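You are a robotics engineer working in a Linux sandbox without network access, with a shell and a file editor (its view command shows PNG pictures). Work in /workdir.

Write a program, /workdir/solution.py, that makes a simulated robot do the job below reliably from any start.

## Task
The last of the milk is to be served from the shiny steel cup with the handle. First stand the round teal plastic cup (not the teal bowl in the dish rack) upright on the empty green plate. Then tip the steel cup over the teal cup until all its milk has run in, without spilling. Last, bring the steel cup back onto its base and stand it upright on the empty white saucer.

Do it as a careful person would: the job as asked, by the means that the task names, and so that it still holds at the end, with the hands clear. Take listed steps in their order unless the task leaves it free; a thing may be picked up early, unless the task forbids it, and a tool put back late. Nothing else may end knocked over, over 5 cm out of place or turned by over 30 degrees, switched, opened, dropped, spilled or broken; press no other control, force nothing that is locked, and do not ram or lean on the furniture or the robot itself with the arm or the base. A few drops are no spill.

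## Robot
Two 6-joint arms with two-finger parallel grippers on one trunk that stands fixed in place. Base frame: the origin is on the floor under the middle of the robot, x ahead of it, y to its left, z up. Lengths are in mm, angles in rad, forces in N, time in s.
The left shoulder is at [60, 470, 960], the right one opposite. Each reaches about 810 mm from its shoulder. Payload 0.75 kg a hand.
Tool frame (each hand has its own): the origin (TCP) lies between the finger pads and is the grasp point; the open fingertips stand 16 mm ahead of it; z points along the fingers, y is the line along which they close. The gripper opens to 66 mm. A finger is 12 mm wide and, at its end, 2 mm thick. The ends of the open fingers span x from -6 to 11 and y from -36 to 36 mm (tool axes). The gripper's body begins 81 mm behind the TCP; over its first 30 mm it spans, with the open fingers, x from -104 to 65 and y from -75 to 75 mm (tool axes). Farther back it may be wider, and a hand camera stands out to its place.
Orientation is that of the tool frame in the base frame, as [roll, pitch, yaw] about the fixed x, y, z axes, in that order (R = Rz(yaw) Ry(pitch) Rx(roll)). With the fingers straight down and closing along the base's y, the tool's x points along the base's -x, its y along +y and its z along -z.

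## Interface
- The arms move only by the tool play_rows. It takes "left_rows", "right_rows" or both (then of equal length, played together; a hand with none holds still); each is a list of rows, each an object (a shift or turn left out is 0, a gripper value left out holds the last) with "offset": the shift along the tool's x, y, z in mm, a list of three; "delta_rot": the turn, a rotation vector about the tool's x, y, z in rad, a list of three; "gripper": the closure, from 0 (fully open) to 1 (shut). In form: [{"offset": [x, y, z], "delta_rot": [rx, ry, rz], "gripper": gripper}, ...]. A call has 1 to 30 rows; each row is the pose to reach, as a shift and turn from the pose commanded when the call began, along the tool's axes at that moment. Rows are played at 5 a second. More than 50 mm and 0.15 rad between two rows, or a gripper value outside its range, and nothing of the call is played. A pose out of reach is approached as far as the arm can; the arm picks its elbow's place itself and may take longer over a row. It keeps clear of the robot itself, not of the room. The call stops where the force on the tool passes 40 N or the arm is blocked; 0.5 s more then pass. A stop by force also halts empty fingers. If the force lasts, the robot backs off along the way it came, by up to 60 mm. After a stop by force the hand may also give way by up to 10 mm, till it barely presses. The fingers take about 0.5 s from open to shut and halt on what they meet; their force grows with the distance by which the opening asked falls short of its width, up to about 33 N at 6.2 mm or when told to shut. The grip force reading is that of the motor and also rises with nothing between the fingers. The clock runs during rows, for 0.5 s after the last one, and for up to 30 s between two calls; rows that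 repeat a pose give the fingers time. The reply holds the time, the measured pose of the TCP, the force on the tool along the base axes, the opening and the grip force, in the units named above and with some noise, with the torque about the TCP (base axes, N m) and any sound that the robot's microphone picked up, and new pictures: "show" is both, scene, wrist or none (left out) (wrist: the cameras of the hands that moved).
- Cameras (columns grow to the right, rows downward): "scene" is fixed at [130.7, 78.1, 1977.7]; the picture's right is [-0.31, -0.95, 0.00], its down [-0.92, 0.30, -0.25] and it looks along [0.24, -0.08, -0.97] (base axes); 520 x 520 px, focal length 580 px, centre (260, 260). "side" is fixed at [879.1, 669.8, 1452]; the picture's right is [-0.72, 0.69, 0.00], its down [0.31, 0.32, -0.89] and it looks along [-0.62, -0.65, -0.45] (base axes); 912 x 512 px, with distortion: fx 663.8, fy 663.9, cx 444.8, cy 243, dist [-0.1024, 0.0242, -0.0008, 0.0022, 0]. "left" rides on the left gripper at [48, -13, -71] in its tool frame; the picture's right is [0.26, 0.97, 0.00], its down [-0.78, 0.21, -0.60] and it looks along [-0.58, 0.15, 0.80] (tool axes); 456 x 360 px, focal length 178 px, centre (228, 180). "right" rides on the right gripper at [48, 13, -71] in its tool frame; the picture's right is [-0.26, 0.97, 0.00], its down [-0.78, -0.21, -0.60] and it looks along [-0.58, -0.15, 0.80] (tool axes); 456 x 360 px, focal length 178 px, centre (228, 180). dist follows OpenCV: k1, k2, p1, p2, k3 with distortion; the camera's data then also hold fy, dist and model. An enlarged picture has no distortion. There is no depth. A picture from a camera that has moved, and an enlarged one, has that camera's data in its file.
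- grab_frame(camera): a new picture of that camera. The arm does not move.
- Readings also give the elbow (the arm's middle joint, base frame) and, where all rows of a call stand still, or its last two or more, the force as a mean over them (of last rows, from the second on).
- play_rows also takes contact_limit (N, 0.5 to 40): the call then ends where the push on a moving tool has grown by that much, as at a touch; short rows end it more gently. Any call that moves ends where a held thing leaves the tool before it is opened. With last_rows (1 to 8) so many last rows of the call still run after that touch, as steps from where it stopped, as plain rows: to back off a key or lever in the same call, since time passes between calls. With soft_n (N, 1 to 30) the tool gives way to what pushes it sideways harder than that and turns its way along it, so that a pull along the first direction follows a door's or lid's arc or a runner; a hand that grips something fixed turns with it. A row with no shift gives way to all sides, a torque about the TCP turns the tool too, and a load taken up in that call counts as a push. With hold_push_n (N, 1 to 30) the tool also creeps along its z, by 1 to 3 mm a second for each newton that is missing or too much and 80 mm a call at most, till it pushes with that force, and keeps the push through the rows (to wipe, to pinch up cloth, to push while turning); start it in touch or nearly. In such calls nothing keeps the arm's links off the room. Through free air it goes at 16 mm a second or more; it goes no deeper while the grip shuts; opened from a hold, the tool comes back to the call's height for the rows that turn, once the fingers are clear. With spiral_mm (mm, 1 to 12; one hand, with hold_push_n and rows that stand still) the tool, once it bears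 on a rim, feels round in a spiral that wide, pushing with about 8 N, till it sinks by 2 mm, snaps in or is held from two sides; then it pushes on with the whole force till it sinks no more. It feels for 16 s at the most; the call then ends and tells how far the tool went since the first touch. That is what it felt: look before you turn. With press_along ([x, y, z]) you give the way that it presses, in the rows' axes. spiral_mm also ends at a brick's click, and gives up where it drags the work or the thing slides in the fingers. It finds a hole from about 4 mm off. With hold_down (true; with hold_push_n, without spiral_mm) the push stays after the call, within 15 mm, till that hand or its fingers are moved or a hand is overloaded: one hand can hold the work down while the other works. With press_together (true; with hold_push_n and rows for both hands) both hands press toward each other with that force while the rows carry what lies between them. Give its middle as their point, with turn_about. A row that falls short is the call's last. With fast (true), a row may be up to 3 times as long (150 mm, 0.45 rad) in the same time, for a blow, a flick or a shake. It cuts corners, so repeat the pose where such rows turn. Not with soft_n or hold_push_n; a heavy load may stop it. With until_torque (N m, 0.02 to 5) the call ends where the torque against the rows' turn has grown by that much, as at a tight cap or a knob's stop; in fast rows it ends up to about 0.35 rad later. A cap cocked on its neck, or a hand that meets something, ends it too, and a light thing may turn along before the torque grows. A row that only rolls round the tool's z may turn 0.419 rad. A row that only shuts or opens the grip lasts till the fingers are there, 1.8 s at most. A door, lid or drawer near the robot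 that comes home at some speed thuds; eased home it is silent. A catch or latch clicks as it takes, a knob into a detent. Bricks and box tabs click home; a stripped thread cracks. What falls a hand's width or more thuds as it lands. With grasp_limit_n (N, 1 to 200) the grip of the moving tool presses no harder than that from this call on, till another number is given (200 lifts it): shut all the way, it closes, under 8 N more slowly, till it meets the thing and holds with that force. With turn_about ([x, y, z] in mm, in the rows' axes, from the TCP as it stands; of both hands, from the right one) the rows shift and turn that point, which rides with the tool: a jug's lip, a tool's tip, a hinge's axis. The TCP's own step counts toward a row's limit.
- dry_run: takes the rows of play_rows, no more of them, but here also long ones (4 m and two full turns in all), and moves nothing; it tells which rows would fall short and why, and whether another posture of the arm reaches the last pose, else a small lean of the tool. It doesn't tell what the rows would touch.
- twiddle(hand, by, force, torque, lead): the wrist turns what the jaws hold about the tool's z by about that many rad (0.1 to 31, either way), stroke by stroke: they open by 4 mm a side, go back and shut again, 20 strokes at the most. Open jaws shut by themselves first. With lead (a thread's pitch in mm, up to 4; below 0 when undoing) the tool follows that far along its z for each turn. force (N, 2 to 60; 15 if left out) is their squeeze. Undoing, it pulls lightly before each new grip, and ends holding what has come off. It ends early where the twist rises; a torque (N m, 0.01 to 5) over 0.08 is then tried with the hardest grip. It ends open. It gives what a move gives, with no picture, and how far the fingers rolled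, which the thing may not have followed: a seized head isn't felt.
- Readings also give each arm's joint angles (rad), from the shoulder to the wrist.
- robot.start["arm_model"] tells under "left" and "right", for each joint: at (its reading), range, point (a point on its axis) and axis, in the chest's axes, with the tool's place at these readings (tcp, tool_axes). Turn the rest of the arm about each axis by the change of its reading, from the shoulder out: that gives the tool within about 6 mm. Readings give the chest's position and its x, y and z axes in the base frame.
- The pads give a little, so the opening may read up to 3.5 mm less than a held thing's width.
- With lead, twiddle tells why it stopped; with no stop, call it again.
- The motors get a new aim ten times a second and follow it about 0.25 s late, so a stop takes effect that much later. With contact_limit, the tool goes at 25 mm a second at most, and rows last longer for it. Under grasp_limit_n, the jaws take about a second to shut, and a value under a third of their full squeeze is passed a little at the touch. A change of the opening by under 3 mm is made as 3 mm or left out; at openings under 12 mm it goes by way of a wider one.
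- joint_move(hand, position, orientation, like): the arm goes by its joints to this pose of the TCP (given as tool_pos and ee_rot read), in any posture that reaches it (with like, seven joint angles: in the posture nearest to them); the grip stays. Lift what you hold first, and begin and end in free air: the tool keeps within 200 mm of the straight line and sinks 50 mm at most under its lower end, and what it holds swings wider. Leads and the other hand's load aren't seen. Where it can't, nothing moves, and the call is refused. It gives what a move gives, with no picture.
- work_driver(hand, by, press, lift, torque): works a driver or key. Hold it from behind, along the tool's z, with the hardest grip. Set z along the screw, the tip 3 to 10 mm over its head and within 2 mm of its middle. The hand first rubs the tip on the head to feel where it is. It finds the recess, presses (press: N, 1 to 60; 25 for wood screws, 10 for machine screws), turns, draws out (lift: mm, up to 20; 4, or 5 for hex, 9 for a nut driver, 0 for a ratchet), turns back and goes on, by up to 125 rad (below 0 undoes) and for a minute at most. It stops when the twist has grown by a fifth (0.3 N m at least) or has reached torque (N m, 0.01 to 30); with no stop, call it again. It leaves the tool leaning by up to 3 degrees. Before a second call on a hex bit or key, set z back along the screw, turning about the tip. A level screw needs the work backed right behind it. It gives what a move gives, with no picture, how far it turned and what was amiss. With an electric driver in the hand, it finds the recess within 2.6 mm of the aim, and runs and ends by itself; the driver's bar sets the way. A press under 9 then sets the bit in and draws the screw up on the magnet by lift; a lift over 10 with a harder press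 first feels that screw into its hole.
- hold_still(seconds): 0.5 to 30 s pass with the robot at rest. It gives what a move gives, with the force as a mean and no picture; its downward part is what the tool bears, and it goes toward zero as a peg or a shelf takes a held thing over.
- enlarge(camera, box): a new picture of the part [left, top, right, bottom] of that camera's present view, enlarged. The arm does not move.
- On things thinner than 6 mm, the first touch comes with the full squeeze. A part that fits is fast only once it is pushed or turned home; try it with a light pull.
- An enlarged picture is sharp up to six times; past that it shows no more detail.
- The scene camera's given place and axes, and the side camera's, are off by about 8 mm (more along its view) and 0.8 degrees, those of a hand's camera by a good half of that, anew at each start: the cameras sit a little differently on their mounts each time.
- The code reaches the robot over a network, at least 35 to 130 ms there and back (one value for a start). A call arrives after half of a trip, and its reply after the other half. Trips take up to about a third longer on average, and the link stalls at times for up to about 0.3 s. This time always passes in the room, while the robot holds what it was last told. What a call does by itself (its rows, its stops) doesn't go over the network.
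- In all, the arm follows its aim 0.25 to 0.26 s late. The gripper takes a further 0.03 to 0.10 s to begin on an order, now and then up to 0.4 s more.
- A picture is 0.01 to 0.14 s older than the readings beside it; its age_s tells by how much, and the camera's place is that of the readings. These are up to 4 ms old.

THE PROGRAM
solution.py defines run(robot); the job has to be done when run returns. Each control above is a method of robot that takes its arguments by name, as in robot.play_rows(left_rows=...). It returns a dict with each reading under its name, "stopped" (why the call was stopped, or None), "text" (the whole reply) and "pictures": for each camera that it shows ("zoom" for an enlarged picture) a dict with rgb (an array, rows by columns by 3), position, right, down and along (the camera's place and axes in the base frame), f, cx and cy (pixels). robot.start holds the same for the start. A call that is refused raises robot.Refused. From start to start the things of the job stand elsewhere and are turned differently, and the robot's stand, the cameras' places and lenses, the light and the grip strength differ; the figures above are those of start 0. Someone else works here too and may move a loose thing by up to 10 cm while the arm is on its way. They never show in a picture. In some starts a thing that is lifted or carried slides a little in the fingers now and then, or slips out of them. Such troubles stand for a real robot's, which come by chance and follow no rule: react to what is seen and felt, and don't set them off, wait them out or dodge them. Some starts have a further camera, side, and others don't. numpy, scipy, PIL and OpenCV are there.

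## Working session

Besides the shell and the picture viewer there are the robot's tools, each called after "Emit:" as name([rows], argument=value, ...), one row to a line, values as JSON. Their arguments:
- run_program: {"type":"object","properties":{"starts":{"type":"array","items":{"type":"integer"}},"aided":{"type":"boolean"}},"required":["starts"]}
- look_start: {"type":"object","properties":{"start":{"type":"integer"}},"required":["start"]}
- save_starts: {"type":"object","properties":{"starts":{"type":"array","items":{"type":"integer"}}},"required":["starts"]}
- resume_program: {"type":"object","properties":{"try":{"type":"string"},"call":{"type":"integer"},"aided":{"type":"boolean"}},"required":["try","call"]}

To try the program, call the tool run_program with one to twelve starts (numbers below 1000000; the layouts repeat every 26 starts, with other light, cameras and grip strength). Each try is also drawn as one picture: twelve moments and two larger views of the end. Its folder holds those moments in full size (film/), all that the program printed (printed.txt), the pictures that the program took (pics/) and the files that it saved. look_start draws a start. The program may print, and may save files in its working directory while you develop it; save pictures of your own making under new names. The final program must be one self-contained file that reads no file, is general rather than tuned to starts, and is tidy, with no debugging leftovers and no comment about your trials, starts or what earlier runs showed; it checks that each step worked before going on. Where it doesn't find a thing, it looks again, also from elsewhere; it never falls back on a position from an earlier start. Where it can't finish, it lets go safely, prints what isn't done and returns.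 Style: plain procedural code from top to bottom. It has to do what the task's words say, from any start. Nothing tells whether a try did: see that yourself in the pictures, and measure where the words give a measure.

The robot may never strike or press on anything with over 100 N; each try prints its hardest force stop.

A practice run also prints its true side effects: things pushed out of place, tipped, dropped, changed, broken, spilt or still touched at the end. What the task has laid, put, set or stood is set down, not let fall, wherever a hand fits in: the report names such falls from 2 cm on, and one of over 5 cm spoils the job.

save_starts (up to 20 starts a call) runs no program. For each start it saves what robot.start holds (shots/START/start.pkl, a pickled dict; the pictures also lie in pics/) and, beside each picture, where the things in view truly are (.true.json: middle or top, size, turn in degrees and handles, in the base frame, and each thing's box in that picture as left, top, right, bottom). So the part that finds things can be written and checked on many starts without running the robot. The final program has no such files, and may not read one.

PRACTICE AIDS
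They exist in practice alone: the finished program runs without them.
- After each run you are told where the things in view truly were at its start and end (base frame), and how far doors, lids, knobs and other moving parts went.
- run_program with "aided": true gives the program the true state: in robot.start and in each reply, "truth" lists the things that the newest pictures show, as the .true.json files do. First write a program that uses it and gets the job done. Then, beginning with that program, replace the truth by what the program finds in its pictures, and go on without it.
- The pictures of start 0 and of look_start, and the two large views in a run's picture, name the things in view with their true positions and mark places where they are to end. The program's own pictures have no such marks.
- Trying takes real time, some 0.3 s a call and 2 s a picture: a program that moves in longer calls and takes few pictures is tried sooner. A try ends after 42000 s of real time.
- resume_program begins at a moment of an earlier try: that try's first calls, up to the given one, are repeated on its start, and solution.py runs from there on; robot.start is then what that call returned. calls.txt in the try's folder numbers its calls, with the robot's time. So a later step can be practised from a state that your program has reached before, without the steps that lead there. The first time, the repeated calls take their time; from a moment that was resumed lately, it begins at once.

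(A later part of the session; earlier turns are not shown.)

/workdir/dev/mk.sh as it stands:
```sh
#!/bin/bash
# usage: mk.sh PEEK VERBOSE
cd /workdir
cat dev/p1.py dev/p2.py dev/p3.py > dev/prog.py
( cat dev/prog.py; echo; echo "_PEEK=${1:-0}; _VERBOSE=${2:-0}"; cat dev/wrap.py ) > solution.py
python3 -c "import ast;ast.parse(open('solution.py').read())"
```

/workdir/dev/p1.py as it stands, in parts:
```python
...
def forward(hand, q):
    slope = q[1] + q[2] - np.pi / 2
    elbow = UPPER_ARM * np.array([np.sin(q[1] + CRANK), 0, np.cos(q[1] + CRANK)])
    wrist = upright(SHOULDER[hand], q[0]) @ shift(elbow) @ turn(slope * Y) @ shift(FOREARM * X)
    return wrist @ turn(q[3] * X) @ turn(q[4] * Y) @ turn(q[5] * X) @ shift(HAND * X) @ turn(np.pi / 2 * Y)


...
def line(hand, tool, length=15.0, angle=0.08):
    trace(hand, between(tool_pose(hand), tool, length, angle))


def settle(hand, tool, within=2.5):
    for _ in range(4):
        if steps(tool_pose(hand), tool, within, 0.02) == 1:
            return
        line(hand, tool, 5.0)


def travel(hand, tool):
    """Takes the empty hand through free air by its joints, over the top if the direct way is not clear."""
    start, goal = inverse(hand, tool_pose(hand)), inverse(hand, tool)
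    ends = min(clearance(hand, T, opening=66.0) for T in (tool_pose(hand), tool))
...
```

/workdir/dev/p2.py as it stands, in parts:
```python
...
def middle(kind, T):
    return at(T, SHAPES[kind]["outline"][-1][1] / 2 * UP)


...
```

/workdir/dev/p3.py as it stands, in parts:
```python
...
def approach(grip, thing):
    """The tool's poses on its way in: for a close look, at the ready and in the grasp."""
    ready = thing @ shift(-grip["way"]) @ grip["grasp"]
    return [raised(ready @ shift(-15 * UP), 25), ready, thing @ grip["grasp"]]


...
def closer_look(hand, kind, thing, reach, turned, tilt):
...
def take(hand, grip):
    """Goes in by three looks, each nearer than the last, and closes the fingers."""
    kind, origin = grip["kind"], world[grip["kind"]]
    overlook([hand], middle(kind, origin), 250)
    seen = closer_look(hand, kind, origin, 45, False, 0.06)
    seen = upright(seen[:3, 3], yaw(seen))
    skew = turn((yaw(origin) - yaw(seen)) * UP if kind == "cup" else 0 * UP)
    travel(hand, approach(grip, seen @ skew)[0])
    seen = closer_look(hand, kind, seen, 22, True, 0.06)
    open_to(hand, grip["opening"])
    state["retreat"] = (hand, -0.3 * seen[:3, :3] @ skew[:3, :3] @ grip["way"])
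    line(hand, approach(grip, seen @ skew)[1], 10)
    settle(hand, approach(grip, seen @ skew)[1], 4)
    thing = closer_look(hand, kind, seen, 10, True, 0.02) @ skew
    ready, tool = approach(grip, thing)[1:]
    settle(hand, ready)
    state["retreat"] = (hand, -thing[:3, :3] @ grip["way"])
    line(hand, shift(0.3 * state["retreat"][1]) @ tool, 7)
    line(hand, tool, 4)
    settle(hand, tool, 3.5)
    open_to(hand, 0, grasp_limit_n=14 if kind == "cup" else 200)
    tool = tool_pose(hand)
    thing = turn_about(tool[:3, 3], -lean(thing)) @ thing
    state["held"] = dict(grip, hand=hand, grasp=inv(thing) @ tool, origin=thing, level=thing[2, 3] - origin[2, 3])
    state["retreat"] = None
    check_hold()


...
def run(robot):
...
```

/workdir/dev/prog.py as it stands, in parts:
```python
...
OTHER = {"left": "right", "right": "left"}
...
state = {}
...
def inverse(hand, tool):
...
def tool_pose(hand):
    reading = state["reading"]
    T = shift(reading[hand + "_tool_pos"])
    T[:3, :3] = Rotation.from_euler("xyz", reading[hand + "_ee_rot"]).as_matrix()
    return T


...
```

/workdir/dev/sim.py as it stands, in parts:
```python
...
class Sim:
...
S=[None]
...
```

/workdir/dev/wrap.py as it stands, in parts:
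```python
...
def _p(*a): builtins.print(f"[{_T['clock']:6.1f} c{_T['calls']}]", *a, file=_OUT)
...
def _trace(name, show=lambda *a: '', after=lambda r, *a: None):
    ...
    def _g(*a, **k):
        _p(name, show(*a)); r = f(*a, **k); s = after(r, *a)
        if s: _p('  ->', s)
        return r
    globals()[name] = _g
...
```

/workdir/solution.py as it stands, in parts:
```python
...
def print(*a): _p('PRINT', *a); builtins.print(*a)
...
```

Emit:
run_program(starts=[0,2,3,11,12,18], aided=true)

```text
start 0: the program ran to its end; ended at 12 s after 16 calls; force stops 0; side effects: none; picture: runs/017_start0/film.png
truly, at the start (base frame, mm): plastic cup middle [509.0, -271.0, 925.0], turned 111.0 degrees; bread plate middle [345.0, -33.0, 911.0], turned 155.0 degrees; milk pot middle [567.0, 137.0, 942.0], turned -159.0 degrees; saucer middle [391.0, 285.0, 911.0], turned -105.0 degrees; wiping cloth middle [564.0, 350.0, 901.0], its own corners [[516.0, 451.0, 901.0], [514.0, 253.0, 901.0], [519.0, 250.0, 903.0], [517.0, 449.0, 904.0]], 53% lying open; strawberry middle [625.0, 514.0, 917.0], turned -91.0 degrees; fruit dish middle [640.0, 510.0, 921.0], turned -90.0 degrees; strawberry middle [657.0, 510.0, 920.0], turned -90.0 degrees; pestle middle [620.0, 680.0, 970.0], turned -90.0 degrees; milk jug middle [657.0, 340.0, 960.0], turned 0.0 degrees
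truly, at the end (base frame, mm): plastic cup middle [509.0, -271.0, 925.0], turned 111.0 degrees; bread plate middle [345.0, -33.0, 911.0], turned 155.0 degrees; milk pot middle [567.0, 137.0, 942.0], turned -159.0 degrees; saucer middle [391.0, 285.0, 911.0], turned -105.0 degrees; wiping cloth middle [564.0, 350.0, 901.0], its own corners [[516.0, 451.0, 901.0], [514.0, 253.0, 901.0], [519.0, 250.0, 903.0], [517.0, 449.0, 904.0]], 53% lying open; strawberry middle [625.0, 514.0, 917.0], turned -91.0 degrees; fruit dish middle [640.0, 510.0, 921.0], turned -90.0 degrees; strawberry middle [657.0, 510.0, 920.0], turned -90.0 degrees; pestle middle [620.0, 680.0, 970.0], turned -90.0 degrees; milk jug middle [657.0, 340.0, 960.0], turned 0.0 degrees
CRASH me, show(*a)); r = f(*a, **k); s = after(r, *a)
             ~~~~^^^^
  File "solution.py", line 1207, in <lambda>
    _trace('take', lambda h, g: (_T.update(hand=h), f"{h} {g['kind']} handle={g['handle']} side={g.get('side')} q={np.degrees(inverse(h, world[g['kind']] @ g['grasp']))}")[1],
                                                                              ~^^^^^^^^^^
KeyError: 'handle'

start 2: the program ran to its end; ended at 13 s after 16 calls; force stops 0; side effects: none; picture: runs/017_start2/film.png
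truly, at the start (base frame, mm): plastic cup middle [613.0, -105.0, 925.0], turned 4.0 degrees; bread plate middle [434.0, -158.0, 911.0], turned 86.0 degrees; milk pot middle [582.0, 72.0, 942.0], turned 153.0 degrees; saucer middle [335.0, 157.0, 911.0], turned -21.0 degrees; wiping cloth middle [564.0, 350.0, 901.0], its own corners [[516.0, 451.0, 901.0], [514.0, 253.0, 901.0], [519.0, 250.0, 903.0], [517.0, 449.0, 904.0]], 53% lying open; strawberry middle [625.0, 514.0, 917.0], turned -91.0 degrees; fruit dish middle [640.0, 510.0, 921.0], turned -90.0 degrees; strawberry middle [657.0, 510.0, 920.0], turned -90.0 degrees; pestle middle [620.0, 680.0, 970.0], turned -90.0 degrees; milk jug middle [657.0, 340.0, 960.0], turned 0.0 degrees
truly, at the end (base frame, mm): plastic cup middle [613.0, -105.0, 925.0], turned 4.0 degrees; bread plate middle [434.0, -158.0, 911.0], turned 86.0 degrees; milk pot middle [582.0, 72.0, 942.0], turned 153.0 degrees; saucer middle [335.0, 157.0, 911.0], turned -21.0 degrees; wiping cloth middle [564.0, 350.0, 901.0], its own corners [[516.0, 451.0, 901.0], [514.0, 253.0, 901.0], [519.0, 250.0, 903.0], [517.0, 449.0, 904.0]], 53% lying open; strawberry middle [625.0, 514.0, 917.0], turned -91.0 degrees; fruit dish middle [640.0, 510.0, 921.0], turned -90.0 degrees; strawberry middle [657.0, 510.0, 920.0], turned -90.0 degrees; pestle middle [620.0, 680.0, 970.0], turned -90.0 degrees; milk jug middle [657.0, 340.0, 960.0], turned 0.0 degrees
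CRASH me, show(*a)); r = f(*a, **k); s = after(r, *a)
             ~~~~^^^^
  File "solution.py", line 1207, in <lambda>
    _trace('take', lambda h, g: (_T.update(hand=h), f"{h} {g['kind']} handle={g['handle']} side={g.get('side')} q={np.degrees(inverse(h, world[g['kind']] @ g['grasp']))}")[1],
                                                                              ~^^^^^^^^^^
KeyError: 'handle'

start 3: the program ran to its end; ended at 31 s after 30 calls; force stops 0; side effects: none; picture: runs/017_start3/film.png
truly, at the start (base frame, mm): plastic cup middle [664.0, -324.0, 925.0], turned -130.0 degrees; bread plate middle [353.0, -323.0, 911.0], turned 126.0 degrees; milk pot middle [606.0, -157.0, 942.0], turned -61.0 degrees; saucer middle [410.0, 61.0, 911.0], turned -174.0 degrees; pestle middle [620.0, 480.0, 970.0], turned -90.0 degrees; dried chilli middle [560.0, 630.0, 906.0], turned -90.0 degrees; balm tin middle [445.0, -184.0, 1589.0], turned -90.0 degrees; dried chilli middle [595.0, 629.0, 904.0], turned -80.0 degrees; balm tin middle [485.0, -233.0, 1589.0], turned -90.0 degrees
truly, at the end (base frame, mm): plastic cup middle [664.0, -324.0, 925.0], turned -130.0 degrees; bread plate middle [353.0, -323.0, 911.0], turned 126.0 degrees; milk pot middle [606.0, -157.0, 942.0], turned -61.0 degrees; saucer middle [410.0, 61.0, 911.0], turned -174.0 degrees; pestle middle [620.0, 480.0, 970.0], turned -90.0 degrees; strawberry middle [625.0, 314.0, 917.0], turned -91.0 degrees; fruit dish middle [640.0, 310.0, 921.0], turned -90.0 degrees
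truly, parts that move: blender dial turns from 0 (shut) to 120 (open) degrees: 0 at the start, 0 to 0 on the way, 0 at the end
CRASH me, show(*a)); r = f(*a, **k); s = after(r, *a)
             ~~~~^^^^
  File "solution.py", line 1207, in <lambda>
    _trace('take', lambda h, g: (_T.update(hand=h), f"{h} {g['kind']} handle={g['handle']} side={g.get('side')} q={np.degrees(inverse(h, world[g['kind']] @ g['grasp']))}")[1],
                                                                              ~^^^^^^^^^^
KeyError: 'handle'

start 11: the program ran to its end; ended at 13 s after 16 calls; force stops 0; side effects: none; picture: runs/017_start11/film.png
truly, at the start (base frame, mm): plastic cup middle [568.0, -280.0, 925.0], turned 28.0 degrees; bread plate middle [347.0, -73.0, 911.0], turned 88.0 degrees; milk pot middle [615.0, 14.0, 942.0], turned 56.0 degrees; saucer middle [349.0, 195.0, 911.0], turned -6.0 degrees; wiping cloth middle [564.0, 350.0, 901.0], its own corners [[516.0, 451.0, 901.0], [514.0, 253.0, 901.0], [519.0, 250.0, 903.0], [517.0, 449.0, 904.0]], 53% lying open; strawberry middle [625.0, 514.0, 917.0], turned -91.0 degrees; fruit dish middle [640.0, 510.0, 921.0], turned -90.0 degrees; pestle middle [620.0, 680.0, 970.0], turned -90.0 degrees
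truly, at the end (base frame, mm): plastic cup middle [568.0, -280.0, 925.0], turned 28.0 degrees; bread plate middle [347.0, -73.0, 911.0], turned 88.0 degrees; milk pot middle [615.0, 14.0, 942.0], turned 56.0 degrees; saucer middle [349.0, 195.0, 911.0], turned -6.0 degrees; wiping cloth middle [564.0, 350.0, 901.0], its own corners [[516.0, 451.0, 901.0], [514.0, 253.0, 901.0], [519.0, 250.0, 903.0], [517.0, 449.0, 904.0]], 53% lying open; strawberry middle [625.0, 514.0, 917.0], turned -91.0 degrees; fruit dish middle [640.0, 510.0, 921.0], turned -90.0 degrees; strawberry middle [657.0, 510.0, 920.0], turned -90.0 degrees; pestle middle [620.0, 680.0, 970.0], turned -90.0 degrees; milk jug middle [657.0, 340.0, 960.0], turned 0.0 degrees
CRASH me, show(*a)); r = f(*a, **k); s = after(r, *a)
             ~~~~^^^^
  File "solution.py", line 1207, in <lambda>
    _trace('take', lambda h, g: (_T.update(hand=h), f"{h} {g['kind']} handle={g['handle']} side={g.get('side')} q={np.degrees(inverse(h, world[g['kind']] @ g['grasp']))}")[1],
                                                                              ~^^^^^^^^^^
KeyError: 'handle'

start 12: the program ran to its end; ended at 10 s after 16 calls; force stops 0; side effects: none; picture: runs/017_start12/film.png
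truly, at the start (base frame, mm): plastic cup middle [598.0, -138.0, 925.0], turned -163.0 degrees; bread plate middle [354.0, -82.0, 911.0], turned 108.0 degrees; milk pot middle [513.0, 103.0, 942.0], turned 162.0 degrees; saucer middle [307.0, 143.0, 911.0], turned -10.0 degrees; wiping cloth middle [564.0, 300.0, 901.0], its own corners [[516.0, 401.0, 901.0], [514.0, 203.0, 901.0], [519.0, 200.0, 903.0], [517.0, 399.0, 904.0]], 53% lying open; strawberry middle [625.0, 464.0, 917.0], turned -91.0 degrees; pestle middle [620.0, 630.0, 970.0], turned -90.0 degrees; fruit dish middle [640.0, 460.0, 921.0], turned -90.0 degrees; strawberry middle [657.0, 460.0, 920.0], turned -90.0 degrees
truly, at the end (base frame, mm): plastic cup middle [598.0, -138.0, 925.0], turned -163.0 degrees; bread plate middle [354.0, -82.0, 911.0], turned 108.0 degrees; milk pot middle [513.0, 103.0, 942.0], turned 162.0 degrees; saucer middle [307.0, 143.0, 911.0], turned -10.0 degrees; wiping cloth middle [564.0, 300.0, 901.0], its own corners [[516.0, 401.0, 901.0], [514.0, 203.0, 901.0], [519.0, 200.0, 903.0], [517.0, 399.0, 904.0]], 53% lying open; strawberry middle [625.0, 464.0, 917.0], turned -91.0 degrees; pestle middle [620.0, 630.0, 970.0], turned -90.0 degrees; fruit dish middle [640.0, 460.0, 921.0], turned -90.0 degrees; strawberry middle [657.0, 460.0, 920.0], turned -90.0 degrees
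truly, parts that move: cutlery unit top drawer slides from 0 (shut) to 576 (open) mm: 0 at the start, 0 to 0 on the way, 0 at the end
CRASH me, show(*a)); r = f(*a, **k); s = after(r, *a)
             ~~~~^^^^
  File "solution.py", line 1207, in <lambda>
    _trace('take', lambda h, g: (_T.update(hand=h), f"{h} {g['kind']} handle={g['handle']} side={g.get('side')} q={np.degrees(inverse(h, world[g['kind']] @ g['grasp']))}")[1],
                                                                              ~^^^^^^^^^^
KeyError: 'handle'

start 18: the program ran to its end; ended at 23 s after 23 calls; force stops 0; side effects: none; picture: runs/017_start18/film.png
truly, at the start (base frame, mm): plastic cup middle [597.0, -234.0, 925.0], turned -13.0 degrees; bread plate middle [371.0, -68.0, 911.0], turned -12.0 degrees; milk pot middle [607.0, 130.0, 942.0], turned 41.0 degrees; saucer middle [368.0, 294.0, 911.0], turned 12.0 degrees
truly, at the end (base frame, mm): plastic cup middle [597.0, -234.0, 925.0], turned -13.0 degrees; bread plate middle [371.0, -68.0, 911.0], turned -12.0 degrees; milk pot middle [607.0, 130.0, 942.0], turned 41.0 degrees; saucer middle [368.0, 294.0, 911.0], turned 12.0 degrees; wiping cloth middle [564.0, 350.0, 901.0], its own corners [[516.0, 451.0, 901.0], [514.0, 252.0, 901.0], [519.0, 250.0, 903.0], [517.0, 449.0, 904.0]], 53% lying open; strawberry middle [625.0, 513.0, 917.0], turned -91.0 degrees; fruit dish middle [640.0, 510.0, 921.0], turned -90.0 degrees; strawberry middle [657.0, 510.0, 920.0], turned -90.0 degrees; pestle middle [620.0, 680.0, 970.0], turned -90.0 degrees; milk jug middle [657.0, 340.0, 960.0], turned 0.0 degrees
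CRASH me, show(*a)); r = f(*a, **k); s = after(r, *a)
             ~~~~^^^^
  File "solution.py", line 1207, in <lambda>
    _trace('take', lambda h, g: (_T.update(hand=h), f"{h} {g['kind']} handle={g['handle']} side={g.get('side')} q={np.degrees(inverse(h, world[g['kind']] @ g['grasp']))}")[1],
                                                                              ~^^^^^^^^^^
KeyError: 'handle'
```

```bash
cd /workdir; sed -i "s/ handle={g\['handle'\]}//" dev/wrap.py && dev/mk.sh 1 1; for s in 0 2 3 11 12 18; do echo "== $s"; grep "#\|->" runs/017_start$s/out.txt | grep -v "plate\|saucer" | cut -c1-175; done
```

```text
== 0
[   4.1 c4]   -> [ 48.7  -8.  -71.7]
[   8.4 c8]   -> [ 45.9  13.5 -70.1]
[   8.4 c14]   #2 search scene cup 0.87 [ 495.1 -279.3  929.1] yaw 123 lean [ 0.2 -0.6] moved [-11.9   7.9  29.1] true [ 509. -271.] foot 900.0 yaw 111 tilt 0
[   8.4 c16]   #3 search scene pot 0.66 [543.5 119.3 898.5] yaw 23 lean [-1.   0.2] moved [-0.6 -2.7 -1.5] true [550.2 130.5] foot 900.0 yaw 21 tilt 0
== 2
[   4.3 c4]   -> [ 50.2  -8.9 -73.2]
[   8.7 c8]   -> [ 51.6  14.7 -71.8]
[   8.7 c14]   #2 search scene cup 0.93 [626.1 -92.7 901.6] yaw 119 lean [ 1.3 -2.1] moved [0.9 0.3 1.6] true [ 613. -105.] foot 900.0 yaw 4 tilt 0
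[   8.7 c16]   #3 search scene pot 0.58 [584.2  99.4 885.4] yaw -26 lean [ 1.  -0.5] moved [  6.4   8.  -14.6] true [566.   80.2] foot 900.0 yaw -27 tilt 0
== 3
[   4.2 c4]   -> [ 45.9  -9.7 -67.6]
[   9.1 c8]   -> [ 42.3  10.5 -67.6]
[   9.1 c14]   #2 search scene cup 0.90 [ 654.  -308.7  900.1] yaw 63 lean [-1.1 -1.3] moved [ 0.6 -0.4  0.1] true [ 664. -324.] foot 900.0 yaw -130 tilt 0
[   9.1 c16]   #3 search scene pot 0.21 [ 803.2 -124.1  906. ] yaw 124 lean [0.6 1.7] moved [-9.4  3.2  6. ] true [ 614.7 -172.7] foot 900.0 yaw 119 tilt 0
[   9.1 c17]   #4 search scene pot 0.26 [ 902.7 -267.4  904.3] yaw -41 lean [-0.1 -1.4] moved [8.5 7.9 4.3] true [ 614.7 -172.7] foot 900.0 yaw 119 tilt 0
[   9.1 c18]   #5 search scene pot 0.21 [572.4  -5.3 912.1] yaw 134 lean [-0.5  0.4] moved [-5.9 -2.3 12.1] true [ 614.7 -172.7] foot 900.0 yaw 119 tilt 0
[   9.1 c19]   #6 search scene pot 0.24 [634.9 339.  886.8] yaw 67 lean [-0.8 -0.8] moved [  7.1  -1.2 -13.2] true [ 614.7 -172.7] foot 900.0 yaw 119 tilt 0
[  17.2 c22]   #7 search left pot 0.00 [652.  306.9 879.8] yaw -0 lean [-1.4 -1.3] moved [-4.   0.9  1.8] true [ 614.7 -172.7] foot 900.0 yaw 119 tilt 0
[  17.2 c23]   #8 search left pot 0.27 [716.7 137.6 879.2] yaw -173 lean [1.7 2.9] moved [-8.5  0.8  1.2] true [ 614.7 -172.7] foot 900.0 yaw 119 tilt 0
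[  17.2 c24]   #9 search left pot 0.17 [648.7 157.2 922.8] yaw 109 lean [ 0.1 -1. ] moved [0.7 1.2 0.8] true [ 614.7 -172.7] foot 900.0 yaw 119 tilt 0
[  17.2 c25]   #10 search left pot 0.23 [685.  320.7 855.2] yaw 153 lean [-1.5  0.4] moved [ -3.   20.7 -22.8] true [ 614.7 -172.7] foot 900.0 yaw 119 tilt 0
[  26.4 c29]   #11 search right pot 0.57 [ 630.  -182.   900.2] yaw 117 lean [-2.6 -2.3] moved [ 5.  -0.7  0.2] true [ 614.7 -172.7] foot 900.0 yaw 119 tilt 0
== 11
[   4.2 c4]   -> [ 49.  -15.8 -73.6]
[   9.8 c8]   -> [ 53.4  17.3 -78.4]
[   9.8 c14]   #2 search scene cup 0.83 [ 581.4 -288.7  900.8] yaw -6 lean [-0.7 -0.7] moved [ 0.5 -2.8  0.8] true [ 568. -280.] foot 900.0 yaw 28 tilt 0
[   9.8 c16]   #3 search scene pot 0.65 [640.1  23.6 893.2] yaw -124 lean [-0.6 -0.7] moved [ 0.7 -1.2 -6.8] true [625.1  28.9] foot 900.0 yaw -124 tilt 0
== 12
[   4.0 c4]   -> [ 49.5 -16.1 -74.6]
[   8.1 c8]   -> [ 47.9  14.4 -69.8]
[   8.1 c14]   #2 search scene cup 0.86 [ 591.8 -128.5  920. ] yaw 113 lean [ 1.4 -1.6] moved [-8.6  2.7 20. ] true [ 598. -138.] foot 900.0 yaw -163 tilt 0
[   8.1 c16]   #3 search scene pot 0.58 [494.7 117.  901.3] yaw -18 lean [ 0.2 -0.1] moved [-2.3 -3.9  1.3] true [495.9 108.6] foot 900.0 yaw -18 tilt 0
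== 18
[   5.3 c4]   -> [ 46.3  -6.4 -76.7]
[  11.1 c8]   -> [ 37.9  14.2 -65.9]
[  11.1 c14]   #2 search scene cup 0.86 [ 593.1 -224.7  906.9] yaw 1 lean [-1.   0.7] moved [-4.5 -2.2  6.9] true [ 597. -234.] foot 900.0 yaw -13 tilt 0
[  11.1 c16]   #3 search scene pot 0.20 [886.9 144.1 915.3] yaw 137 lean [-1.2  1. ] moved [-14.5  -4.   15.3] true [620.6 141.8] foot 900.0 yaw -139 tilt 0
[  11.1 c17]   #4 search scene pot 0.00 [343.6 298.3 920.6] yaw -1 lean [-0.7  0.9] moved [-5.3 -6.8 20.6] true [620.6 141.8] foot 900.0 yaw -139 tilt 0
[  11.1 c18]   #5 search scene pot 0.00 [381.2 280.3 917.5] yaw 1 lean [-0.8  0.9] moved [-2.1 -8.2 17.5] true [620.6 141.8] foot 900.0 yaw -139 tilt 0
[  11.1 c19]   #6 search scene pot 0.00 [290.6 194.5 920.6] yaw 0 lean [-0.7  0.4] moved [  3.  -13.4  20.6] true [620.6 141.8] foot 900.0 yaw -139 tilt 0
[  18.4 c22]   #7 search left pot 0.45 [628.  145.3 895. ] yaw -141 lean [ 2.2 -2.3] moved [-18.    3.3  17. ] true [620.6 141.8] foot 900.0 yaw -139 tilt 0
```

Emit:
run_program(starts=[0,2,3,11,12,18], aided=true)

```text
start 0: the program ran to its end; ended at 40 s after 33 calls; force stops 0; side effects: teal cup is still touched; picture: runs/018_start0/film.png
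truly, at the start (base frame, mm): plastic cup middle [509.0, -271.0, 925.0], turned 111.0 degrees; bread plate middle [345.0, -33.0, 911.0], turned 155.0 degrees; milk pot middle [567.0, 137.0, 942.0], turned -159.0 degrees; saucer middle [391.0, 285.0, 911.0], turned -105.0 degrees; wiping cloth middle [564.0, 350.0, 901.0], its own corners [[516.0, 451.0, 901.0], [514.0, 253.0, 901.0], [519.0, 250.0, 903.0], [517.0, 449.0, 904.0]], 53% lying open; strawberry middle [625.0, 514.0, 917.0], turned -91.0 degrees; fruit dish middle [640.0, 510.0, 921.0], turned -90.0 degrees; strawberry middle [657.0, 510.0, 920.0], turned -90.0 degrees; pestle middle [620.0, 680.0, 970.0], turned -90.0 degrees; milk jug middle [657.0, 340.0, 960.0], turned 0.0 degrees
truly, at the end (base frame, mm): plastic cup middle [330.0, -43.0, 970.0], turned 145.0 degrees; bread plate middle [345.0, -33.0, 911.0], turned 155.0 degrees; milk pot middle [567.0, 137.0, 942.0], turned -159.0 degrees; saucer middle [391.0, 285.0, 911.0], turned -105.0 degrees; wiping cloth middle [564.0, 350.0, 901.0], its own corners [[516.0, 451.0, 901.0], [514.0, 253.0, 901.0], [519.0, 250.0, 903.0], [517.0, 449.0, 904.0]], 53% lying open; milk jug middle [657.0, 340.0, 960.0], turned 0.0 degrees
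CRASH bda>
    _trace('post_watch', lambda *a: '', lambda r, *a: f"{r} {tool_pose(r)[:3, 3]} q={np.degrees(inverse(r, tool_pose(r)))}")
                                                             ~~~~~~~~~^^^
  File "solution.py", line 244, in tool_pose
    T = shift(reading[hand + "_tool_pos"])
                      ~~~~~^~~~~~~~~~~~~
TypeError: unsupported operand type(s) for +: 'NoneType' and 'str'

start 2: the program ran to its end; ended at 42 s after 33 calls; force stops 0; side effects: teal cup is still touched; picture: runs/018_start2/film.png
truly, at the start (base frame, mm): plastic cup middle [613.0, -105.0, 925.0], turned 4.0 degrees; bread plate middle [434.0, -158.0, 911.0], turned 86.0 degrees; milk pot middle [582.0, 72.0, 942.0], turned 153.0 degrees; saucer middle [335.0, 157.0, 911.0], turned -21.0 degrees; wiping cloth middle [564.0, 350.0, 901.0], its own corners [[516.0, 451.0, 901.0], [514.0, 253.0, 901.0], [519.0, 250.0, 903.0], [517.0, 449.0, 904.0]], 53% lying open; strawberry middle [625.0, 514.0, 917.0], turned -91.0 degrees; fruit dish middle [640.0, 510.0, 921.0], turned -90.0 degrees; strawberry middle [657.0, 510.0, 920.0], turned -90.0 degrees; pestle middle [620.0, 680.0, 970.0], turned -90.0 degrees; milk jug middle [657.0, 340.0, 960.0], turned 0.0 degrees
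truly, at the end (base frame, mm): plastic cup middle [442.0, -136.0, 977.0], turned 24.0 degrees; bread plate middle [434.0, -158.0, 911.0], turned 86.0 degrees; milk pot middle [582.0, 72.0, 942.0], turned 153.0 degrees; saucer middle [335.0, 157.0, 911.0], turned -21.0 degrees; wiping cloth middle [564.0, 350.0, 901.0], its own corners [[516.0, 451.0, 901.0], [514.0, 253.0, 901.0], [519.0, 250.0, 903.0], [517.0, 449.0, 904.0]], 53% lying open; milk jug middle [657.0, 340.0, 960.0], turned 0.0 degrees
CRASH bda>
    _trace('post_watch', lambda *a: '', lambda r, *a: f"{r} {tool_pose(r)[:3, 3]} q={np.degrees(inverse(r, tool_pose(r)))}")
                                                             ~~~~~~~~~^^^
  File "solution.py", line 244, in tool_pose
    T = shift(reading[hand + "_tool_pos"])
                      ~~~~~^~~~~~~~~~~~~
TypeError: unsupported operand type(s) for +: 'NoneType' and 'str'

start 3: the program ran to its end; ended at 88 s after 71 calls; force stops 0; side effects: teal cup is still touched; picture: runs/018_start3/film.png
truly, at the start (base frame, mm): plastic cup middle [664.0, -324.0, 925.0], turned -130.0 degrees; bread plate middle [353.0, -323.0, 911.0], turned 126.0 degrees; milk pot middle [606.0, -157.0, 942.0], turned -61.0 degrees; saucer middle [410.0, 61.0, 911.0], turned -174.0 degrees; pestle middle [620.0, 480.0, 970.0], turned -90.0 degrees; dried chilli middle [560.0, 630.0, 906.0], turned -90.0 degrees; balm tin middle [445.0, -184.0, 1589.0], turned -90.0 degrees; dried chilli middle [595.0, 629.0, 904.0], turned -80.0 degrees; balm tin middle [485.0, -233.0, 1589.0], turned -90.0 degrees
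truly, at the end (base frame, mm): plastic cup middle [345.0, -305.0, 971.0], turned -114.0 degrees; bread plate middle [353.0, -323.0, 911.0], turned 126.0 degrees; milk pot middle [606.0, -157.0, 942.0], turned -61.0 degrees; saucer middle [410.0, 61.0, 911.0], turned -174.0 degrees; wiping cloth middle [564.0, 150.0, 901.0], its own corners [[516.0, 251.0, 901.0], [514.0, 53.0, 901.0], [519.0, 50.0, 903.0], [517.0, 249.0, 904.0]], 53% lying open; milk jug middle [657.0, 140.0, 960.0], turned 0.0 degrees; strawberry middle [625.0, 314.0, 917.0], turned -91.0 degrees
truly, parts that move: blender dial turns from 0 (shut) to 120 (open) degrees: 0 at the start, 0 to 0 on the way, 0 at the end
Trying again, because the teal cup is not where it was
CRASH bda>
    _trace('post_watch', lambda *a: '', lambda r, *a: f"{r} {tool_pose(r)[:3, 3]} q={np.degrees(inverse(r, tool_pose(r)))}")
                                                             ~~~~~~~~~^^^
  File "solution.py", line 244, in tool_pose
    T = shift(reading[hand + "_tool_pos"])
                      ~~~~~^~~~~~~~~~~~~
TypeError: unsupported operand type(s) for +: 'NoneType' and 'str'

start 11: the program ran to its end; ended at 59 s after 47 calls; force stops 0; side effects: teal cup is still touched; picture: runs/018_start11/film.png
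truly, at the start (base frame, mm): plastic cup middle [568.0, -280.0, 925.0], turned 28.0 degrees; bread plate middle [347.0, -73.0, 911.0], turned 88.0 degrees; milk pot middle [615.0, 14.0, 942.0], turned 56.0 degrees; saucer middle [349.0, 195.0, 911.0], turned -6.0 degrees; wiping cloth middle [564.0, 350.0, 901.0], its own corners [[516.0, 451.0, 901.0], [514.0, 253.0, 901.0], [519.0, 250.0, 903.0], [517.0, 449.0, 904.0]], 53% lying open; strawberry middle [625.0, 514.0, 917.0], turned -91.0 degrees; fruit dish middle [640.0, 510.0, 921.0], turned -90.0 degrees; pestle middle [620.0, 680.0, 970.0], turned -90.0 degrees
truly, at the end (base frame, mm): plastic cup middle [352.0, -83.0, 970.0], turned 53.0 degrees; bread plate middle [347.0, -73.0, 911.0], turned 88.0 degrees; milk pot middle [615.0, 14.0, 942.0], turned 56.0 degrees; saucer middle [349.0, 195.0, 911.0], turned -6.0 degrees; wiping cloth middle [564.0, 350.0, 901.0], its own corners [[516.0, 451.0, 901.0], [514.0, 253.0, 901.0], [519.0, 250.0, 903.0], [517.0, 449.0, 904.0]], 53% lying open; milk jug middle [657.0, 340.0, 960.0], turned 0.0 degrees
Trying again, because the teal cup is not where it was
CRASH bda>
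    _trace('post_watch', lambda *a: '', lambda r, *a: f"{r} {tool_pose(r)[:3, 3]} q={np.degrees(inverse(r, tool_pose(r)))}")
                                                             ~~~~~~~~~^^^
  File "solution.py", line 244, in tool_pose
    T = shift(reading[hand + "_tool_pos"])
                      ~~~~~^~~~~~~~~~~~~
TypeError: unsupported operand type(s) for +: 'NoneType' and 'str'

start 12: the program ran to its end; ended at 38 s after 32 calls; force stops 0; side effects: teal cup is still touched; picture: runs/018_start12/film.png
truly, at the start (base frame, mm): plastic cup middle [598.0, -138.0, 925.0], turned -163.0 degrees; bread plate middle [354.0, -82.0, 911.0], turned 108.0 degrees; milk pot middle [513.0, 103.0, 942.0], turned 162.0 degrees; saucer middle [307.0, 143.0, 911.0], turned -10.0 degrees; wiping cloth middle [564.0, 300.0, 901.0], its own corners [[516.0, 401.0, 901.0], [514.0, 203.0, 901.0], [519.0, 200.0, 903.0], [517.0, 399.0, 904.0]], 53% lying open; strawberry middle [625.0, 464.0, 917.0], turned -91.0 degrees; pestle middle [620.0, 630.0, 970.0], turned -90.0 degrees; fruit dish middle [640.0, 460.0, 921.0], turned -90.0 degrees; strawberry middle [657.0, 460.0, 920.0], turned -90.0 degrees
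truly, at the end (base frame, mm): plastic cup middle [348.0, -70.0, 974.0], turned -141.0 degrees; bread plate middle [354.0, -82.0, 911.0], turned 108.0 degrees; milk pot middle [513.0, 103.0, 942.0], turned 162.0 degrees; saucer middle [307.0, 143.0, 911.0], turned -10.0 degrees; wiping cloth middle [564.0, 300.0, 901.0], its own corners [[516.0, 401.0, 901.0], [514.0, 203.0, 901.0], [519.0, 200.0, 903.0], [517.0, 399.0, 904.0]], 53% lying open; milk jug middle [657.0, 290.0, 960.0], turned 0.0 degrees
truly, parts that move: cutlery unit top drawer slides from 0 (shut) to 576 (open) mm: 0 at the start, 0 to 0 on the way, 0 at the end
CRASH bda>
    _trace('post_watch', lambda *a: '', lambda r, *a: f"{r} {tool_pose(r)[:3, 3]} q={np.degrees(inverse(r, tool_pose(r)))}")
                                                             ~~~~~~~~~^^^
  File "solution.py", line 244, in tool_pose
    T = shift(reading[hand + "_tool_pos"])
                      ~~~~~^~~~~~~~~~~~~
TypeError: unsupported operand type(s) for +: 'NoneType' and 'str'

start 18: the program ran to its end; ended at 53 s after 41 calls; force stops 0; side effects: teal cup is still touched; picture: runs/018_start18/film.png
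truly, at the start (base frame, mm): plastic cup middle [597.0, -234.0, 925.0], turned -13.0 degrees; bread plate middle [371.0, -68.0, 911.0], turned -12.0 degrees; milk pot middle [607.0, 130.0, 942.0], turned 41.0 degrees; saucer middle [368.0, 294.0, 911.0], turned 12.0 degrees
truly, at the end (base frame, mm): plastic cup middle [373.0, -54.0, 979.0], turned 21.0 degrees; bread plate middle [371.0, -68.0, 911.0], turned -12.0 degrees; milk pot middle [607.0, 130.0, 942.0], turned 41.0 degrees; saucer middle [368.0, 294.0, 911.0], turned 12.0 degrees; wiping cloth middle [564.0, 350.0, 901.0], its own corners [[516.0, 451.0, 901.0], [514.0, 252.0, 901.0], [519.0, 250.0, 903.0], [517.0, 449.0, 904.0]], 53% lying open; milk jug middle [657.0, 340.0, 960.0], turned 0.0 degrees
CRASH bda>
    _trace('post_watch', lambda *a: '', lambda r, *a: f"{r} {tool_pose(r)[:3, 3]} q={np.degrees(inverse(r, tool_pose(r)))}")
                                                             ~~~~~~~~~^^^
  File "solution.py", line 244, in tool_pose
    T = shift(reading[hand + "_tool_pos"])
                      ~~~~~^~~~~~~~~~~~~
TypeError: unsupported operand type(s) for +: 'NoneType' and 'str'
```

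```bash
cd /workdir; python3 - <<'EOF'
s=open('dev/wrap.py').read()
s=s.replace('''        _p(name, show(*a)); r = f(*a, **k); s = after(r, *a)
        if s: _p('  ->', s)
''','''        try: _p(name, show(*a))
        except Exception as e: _p(name, 'LOGERR', repr(e))
        r = f(*a, **k)
        try: s = after(r, *a)
        except Exception as e: s = 'LOGERR ' + repr(e)
        if s: _p('  ->', s)
''')
s=s.replace('''lambda r, *a: f"{r} {tool_pose(r)[:3, 3]} q={np.degrees(inverse(r, tool_pose(r)))}")''','''lambda r, *a: (lambda h: f"{h} {tool_pose(h)[:3, 3]} q={np.degrees(inverse(h, tool_pose(h)))}")(OTHER[state['held']['hand']]))''')
open('dev/wrap.py','w').write(s)
EOF
dev/mk.sh 1 1; for s in 3 11; do echo "== $s"; grep -A12 "take right cup" runs/018_start$s/out.txt | grep -v "\]      " | cut -c1-175 | head -12; done; for s in 0 2 12 18; do grep "take right cup 0\|peek\|opening" runs/018_start$s/out.txt | cut -c1-175; done
```

```text
== 3
[  31.0 c30] take right cup side=0 q=[ 17.7  35.4  61.    3.2  65.3 -47.3]
[  31.0 c30] overlook 
[  35.7 c32]   #12 closer_look right cup 0.76 [ 667.7 -330.   904.1] yaw 125 lean [-0.2 -1.2] moved [ 15.7 -21.8   4.1] true [ 664. -324.] foot 900.0 yaw -130 tilt 0
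[  38.0 c34]   #13 closer_look right cup 0.86 [ 668.2 -327.5  899.6] yaw 125 lean [-0.8 -3.3] moved [ 0.5  2.5 -4.5] true [ 664. -324.] foot 900.0 yaw -130 tilt 0
[  41.0 c37]   #14 closer_look right cup 0.00 [ 671.  -338.9  900.5] yaw 125 lean [-0.8 -3.2] moved [  2.9 -11.4   0.9] true [ 583. -292.] foot 900.0 yaw -131 tilt 0
[  41.0 c37] PRINT Trying again, because the teal cup is not where it was
[  41.0 c37] clear_hands 
--
[  60.8 c55] take right cup side=0 q=[ 29.   28.1  73.5 -10.4  62.6  -3.6]
[  60.8 c55] overlook 
[  64.7 c57]   #25 closer_look right cup 0.73 [ 589.8 -297.1  904.4] yaw 125 lean [-0.1 -1.9] moved [ 16.6 -21.4   4.4] true [ 583. -292.] foot 900.0 yaw -131 tilt 0
[  66.8 c59]   #26 closer_look right cup 0.66 [ 583.7 -289.9  910.6] yaw 125 lean [ 0.2 -0.3] moved [-6.2  7.2  6.2] true [ 583. -292.] foot 900.0 yaw -131 tilt 0
== 11
[   9.6 c16] take right cup side=0 q=[ 28.4  31.3  68.1 -12.8  66.7   6.3]
[   9.6 c16] overlook 
[  17.5 c18]   #4 closer_look right cup 0.76 [ 568.5 -290.1  902.3] yaw 113 lean [-1.  -1.1] moved [-11.4  -2.6   2.3] true [ 568. -280.] foot 900.0 yaw 28 tilt 0
[  19.4 c20]   #5 closer_look right cup 0.59 [ 567.5 -280.7  908.1] yaw 113 lean [-0.6 -1.8] moved [-1.   9.4  5.8] true [ 568. -280.] foot 900.0 yaw 28 tilt 0
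[  22.1 c23]   #6 closer_look right cup 0.00 [ 570.4 -283.7  910.1] yaw 113 lean [-0.6 -1.8] moved [ 2.9 -3.   2. ] true [ 594. -229.] foot 900.0 yaw 29 tilt 0
[  22.1 c23] PRINT Trying again, because the teal cup is not where it was
[  22.1 c23] clear_hands 
--
[  29.9 c32] take right cup side=0 q=[ 29.   36.   59.8  -1.8  65.6 -31.4]
[  29.9 c32] overlook 
[  36.1 c34]   #12 closer_look right cup 0.83 [ 604.7 -220.2  899.1] yaw 177 lean [-0.3  2. ] moved [-9.1 -1.8 -0.9] true [ 603. -212.] foot 900.0 yaw 28 tilt 0
[  38.0 c36]   #13 closer_look right cup 0.69 [ 602.3 -216.6  901.3] yaw 177 lean [-0.3  2.1] moved [-2.4  3.6  2.3] true [ 603. -212.] foot 900.0 yaw 28 tilt 0
[  27.2 c28]   #7 peek taken true [ 507. -271.] foot 900.0 yaw 109 tilt 0 | held [ 506.6 -274.1  901.6] yaw 123 lean [-0.  0.]
[  27.2 c28]   -> opening 3.2 level 1.6 grasp off [ 1.5 -0.8  1.9]
[  35.2 c32]   #8 peek carried true [330. -44.] foot 940.0 yaw 145 tilt 3 | held [334.  -49.  952.9] yaw 157 lean [ 0.2 -0.8]
[  35.2 c32]   -> [334.  -49.  952.9] yaw 157 lean [ 0.2 -0.8] opening 3.0
[  30.3 c28]   #7 peek taken true [614. -95.] foot 898.0 yaw 17 tilt 4 | held [ 615.3 -107.8  901.7] yaw 120 lean [-0.  0.]
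[  30.3 c28]   -> opening 6.4 level 1.7 grasp off [1.9 0.5 1.9]
[  37.3 c32]   #8 peek carried true [ 443. -135.] foot 948.0 yaw 24 tilt 4 | held [ 445.7 -147.7  953. ] yaw 126 lean [-0.1 -1. ]
[  37.3 c32]   -> [ 445.7 -147.7  953. ] yaw 126 lean [-0.1 -1. ] opening 6.1
[  26.4 c28]   #7 peek taken true [ 592. -134.] foot 900.0 yaw -162 tilt 0 | held [ 592.6 -141.9  898.8] yaw 114 lean [0. 0.]
[  26.4 c28]   -> opening 3.1 level -1.2 grasp off [ 3.3 -0.1  3.5]
[  32.9 c31]   #8 peek carried true [349. -69.] foot 947.0 yaw -141 tilt 1 | held [352.1 -79.5 948.5] yaw 135 lean [ 0.3 -0.4]
[  32.9 c31]   -> [352.1 -79.5 948.5] yaw 135 lean [ 0.3 -0.4] opening 3.1
[  40.1 c36]   #11 peek taken true [ 601. -232.] foot 899.0 yaw -7 tilt 1 | held [ 596.1 -235.   897.1] yaw 1 lean [0. 0.]
[  40.1 c36]   -> opening 5.4 level -2.9 grasp off [-1.8 -2.1  0. ]
[  48.1 c40]   #12 peek carried true [373. -55.] foot 951.0 yaw 21 tilt 1 | held [371.  -60.3 948.7] yaw 29 lean [-0.2 -0.7]
[  48.1 c40]   -> [371.  -60.3 948.7] yaw 29 lean [-0.2 -0.7] opening 5.4
```

```bash
cd /workdir && python3 - <<'EOF'
def sub(f,a,b):
    s=open(f).read(); assert s.count(a)==1,(f,a,s.count(a)); open(f,'w').write(s.replace(a,b))
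p1,p2,p3='/workdir/dev/p1.py','/workdir/dev/p2.py','/workdir/dev/p3.py'
sub(p3,'''    line(hand, approach(grip, seen @ skew)[1], 10)
    settle(hand, approach(grip, seen @ skew)[1], 4)
    thing = closer_look(hand, kind, seen, 10, True, 0.02) @ skew
    ready, tool = approach(grip, thing)[1:]
    settle(hand, ready)
''','''    for _ in range(4):
        line(hand, approach(grip, seen @ skew)[1], 10)
        settle(hand, approach(grip, seen @ skew)[1], 3.5)
        before, seen = seen, closer_look(hand, kind, seen, 10, True, 0.02)
        if np.linalg.norm(middle(kind, seen) - middle(kind, before)) < 2.5:
            break
    thing = seen @ skew
    tool = thing @ grip["grasp"]
''')
EOF
dev/mk.sh 1 1
cat > dev/wraptest.py <<'EOF'
# runs solution.py (with wrapper) on the kinematic stand-in
import sys,os,types
from sim import *
src=open('solution.py').read(); M=types.ModuleType('sol'); 
os.makedirs('/tmp/wt',exist_ok=True); s=Sim(int(sys.argv[1])); S[0]=s; os.chdir('/tmp/wt'); exec(compile(src,'solution.py','exec'),M.__dict__)
for n in ('order_for','calibrate','sight','search','still_there','milk_in_cup'):
    if hasattr(prog,n): setattr(M,n,getattr(prog,n) if n!='order_for' else (lambda h,q: M.forward(h,q)))
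M._PEEK=0; s.read['text']=''
M.run(s); t=open('out.txt').read(); print('LOGERR' in t, t[-300:])
EOF
OMP_NUM_THREADS=1 python3 dev/wraptest.py 0
```

```text
Done: the milk is in the teal cup on the green plate, and the steel cup stands on the saucer.
False  o 66.0 q [ -0.1 -19.3  90.8   0.1 108.9  -0.2]
[   0.0 c84]      right 20 [ 300. -470. 1160.] F [0.1 0.3 0.7] o 66.0 q [  0.  -19.2  90.8  -0.1 108.9   0.1]
[   0.0 c84] PRINT Done: the milk is in the teal cup on the green plate, and the steel cup stands on the saucer.
[   0.0 c84] end; pictures 0
```

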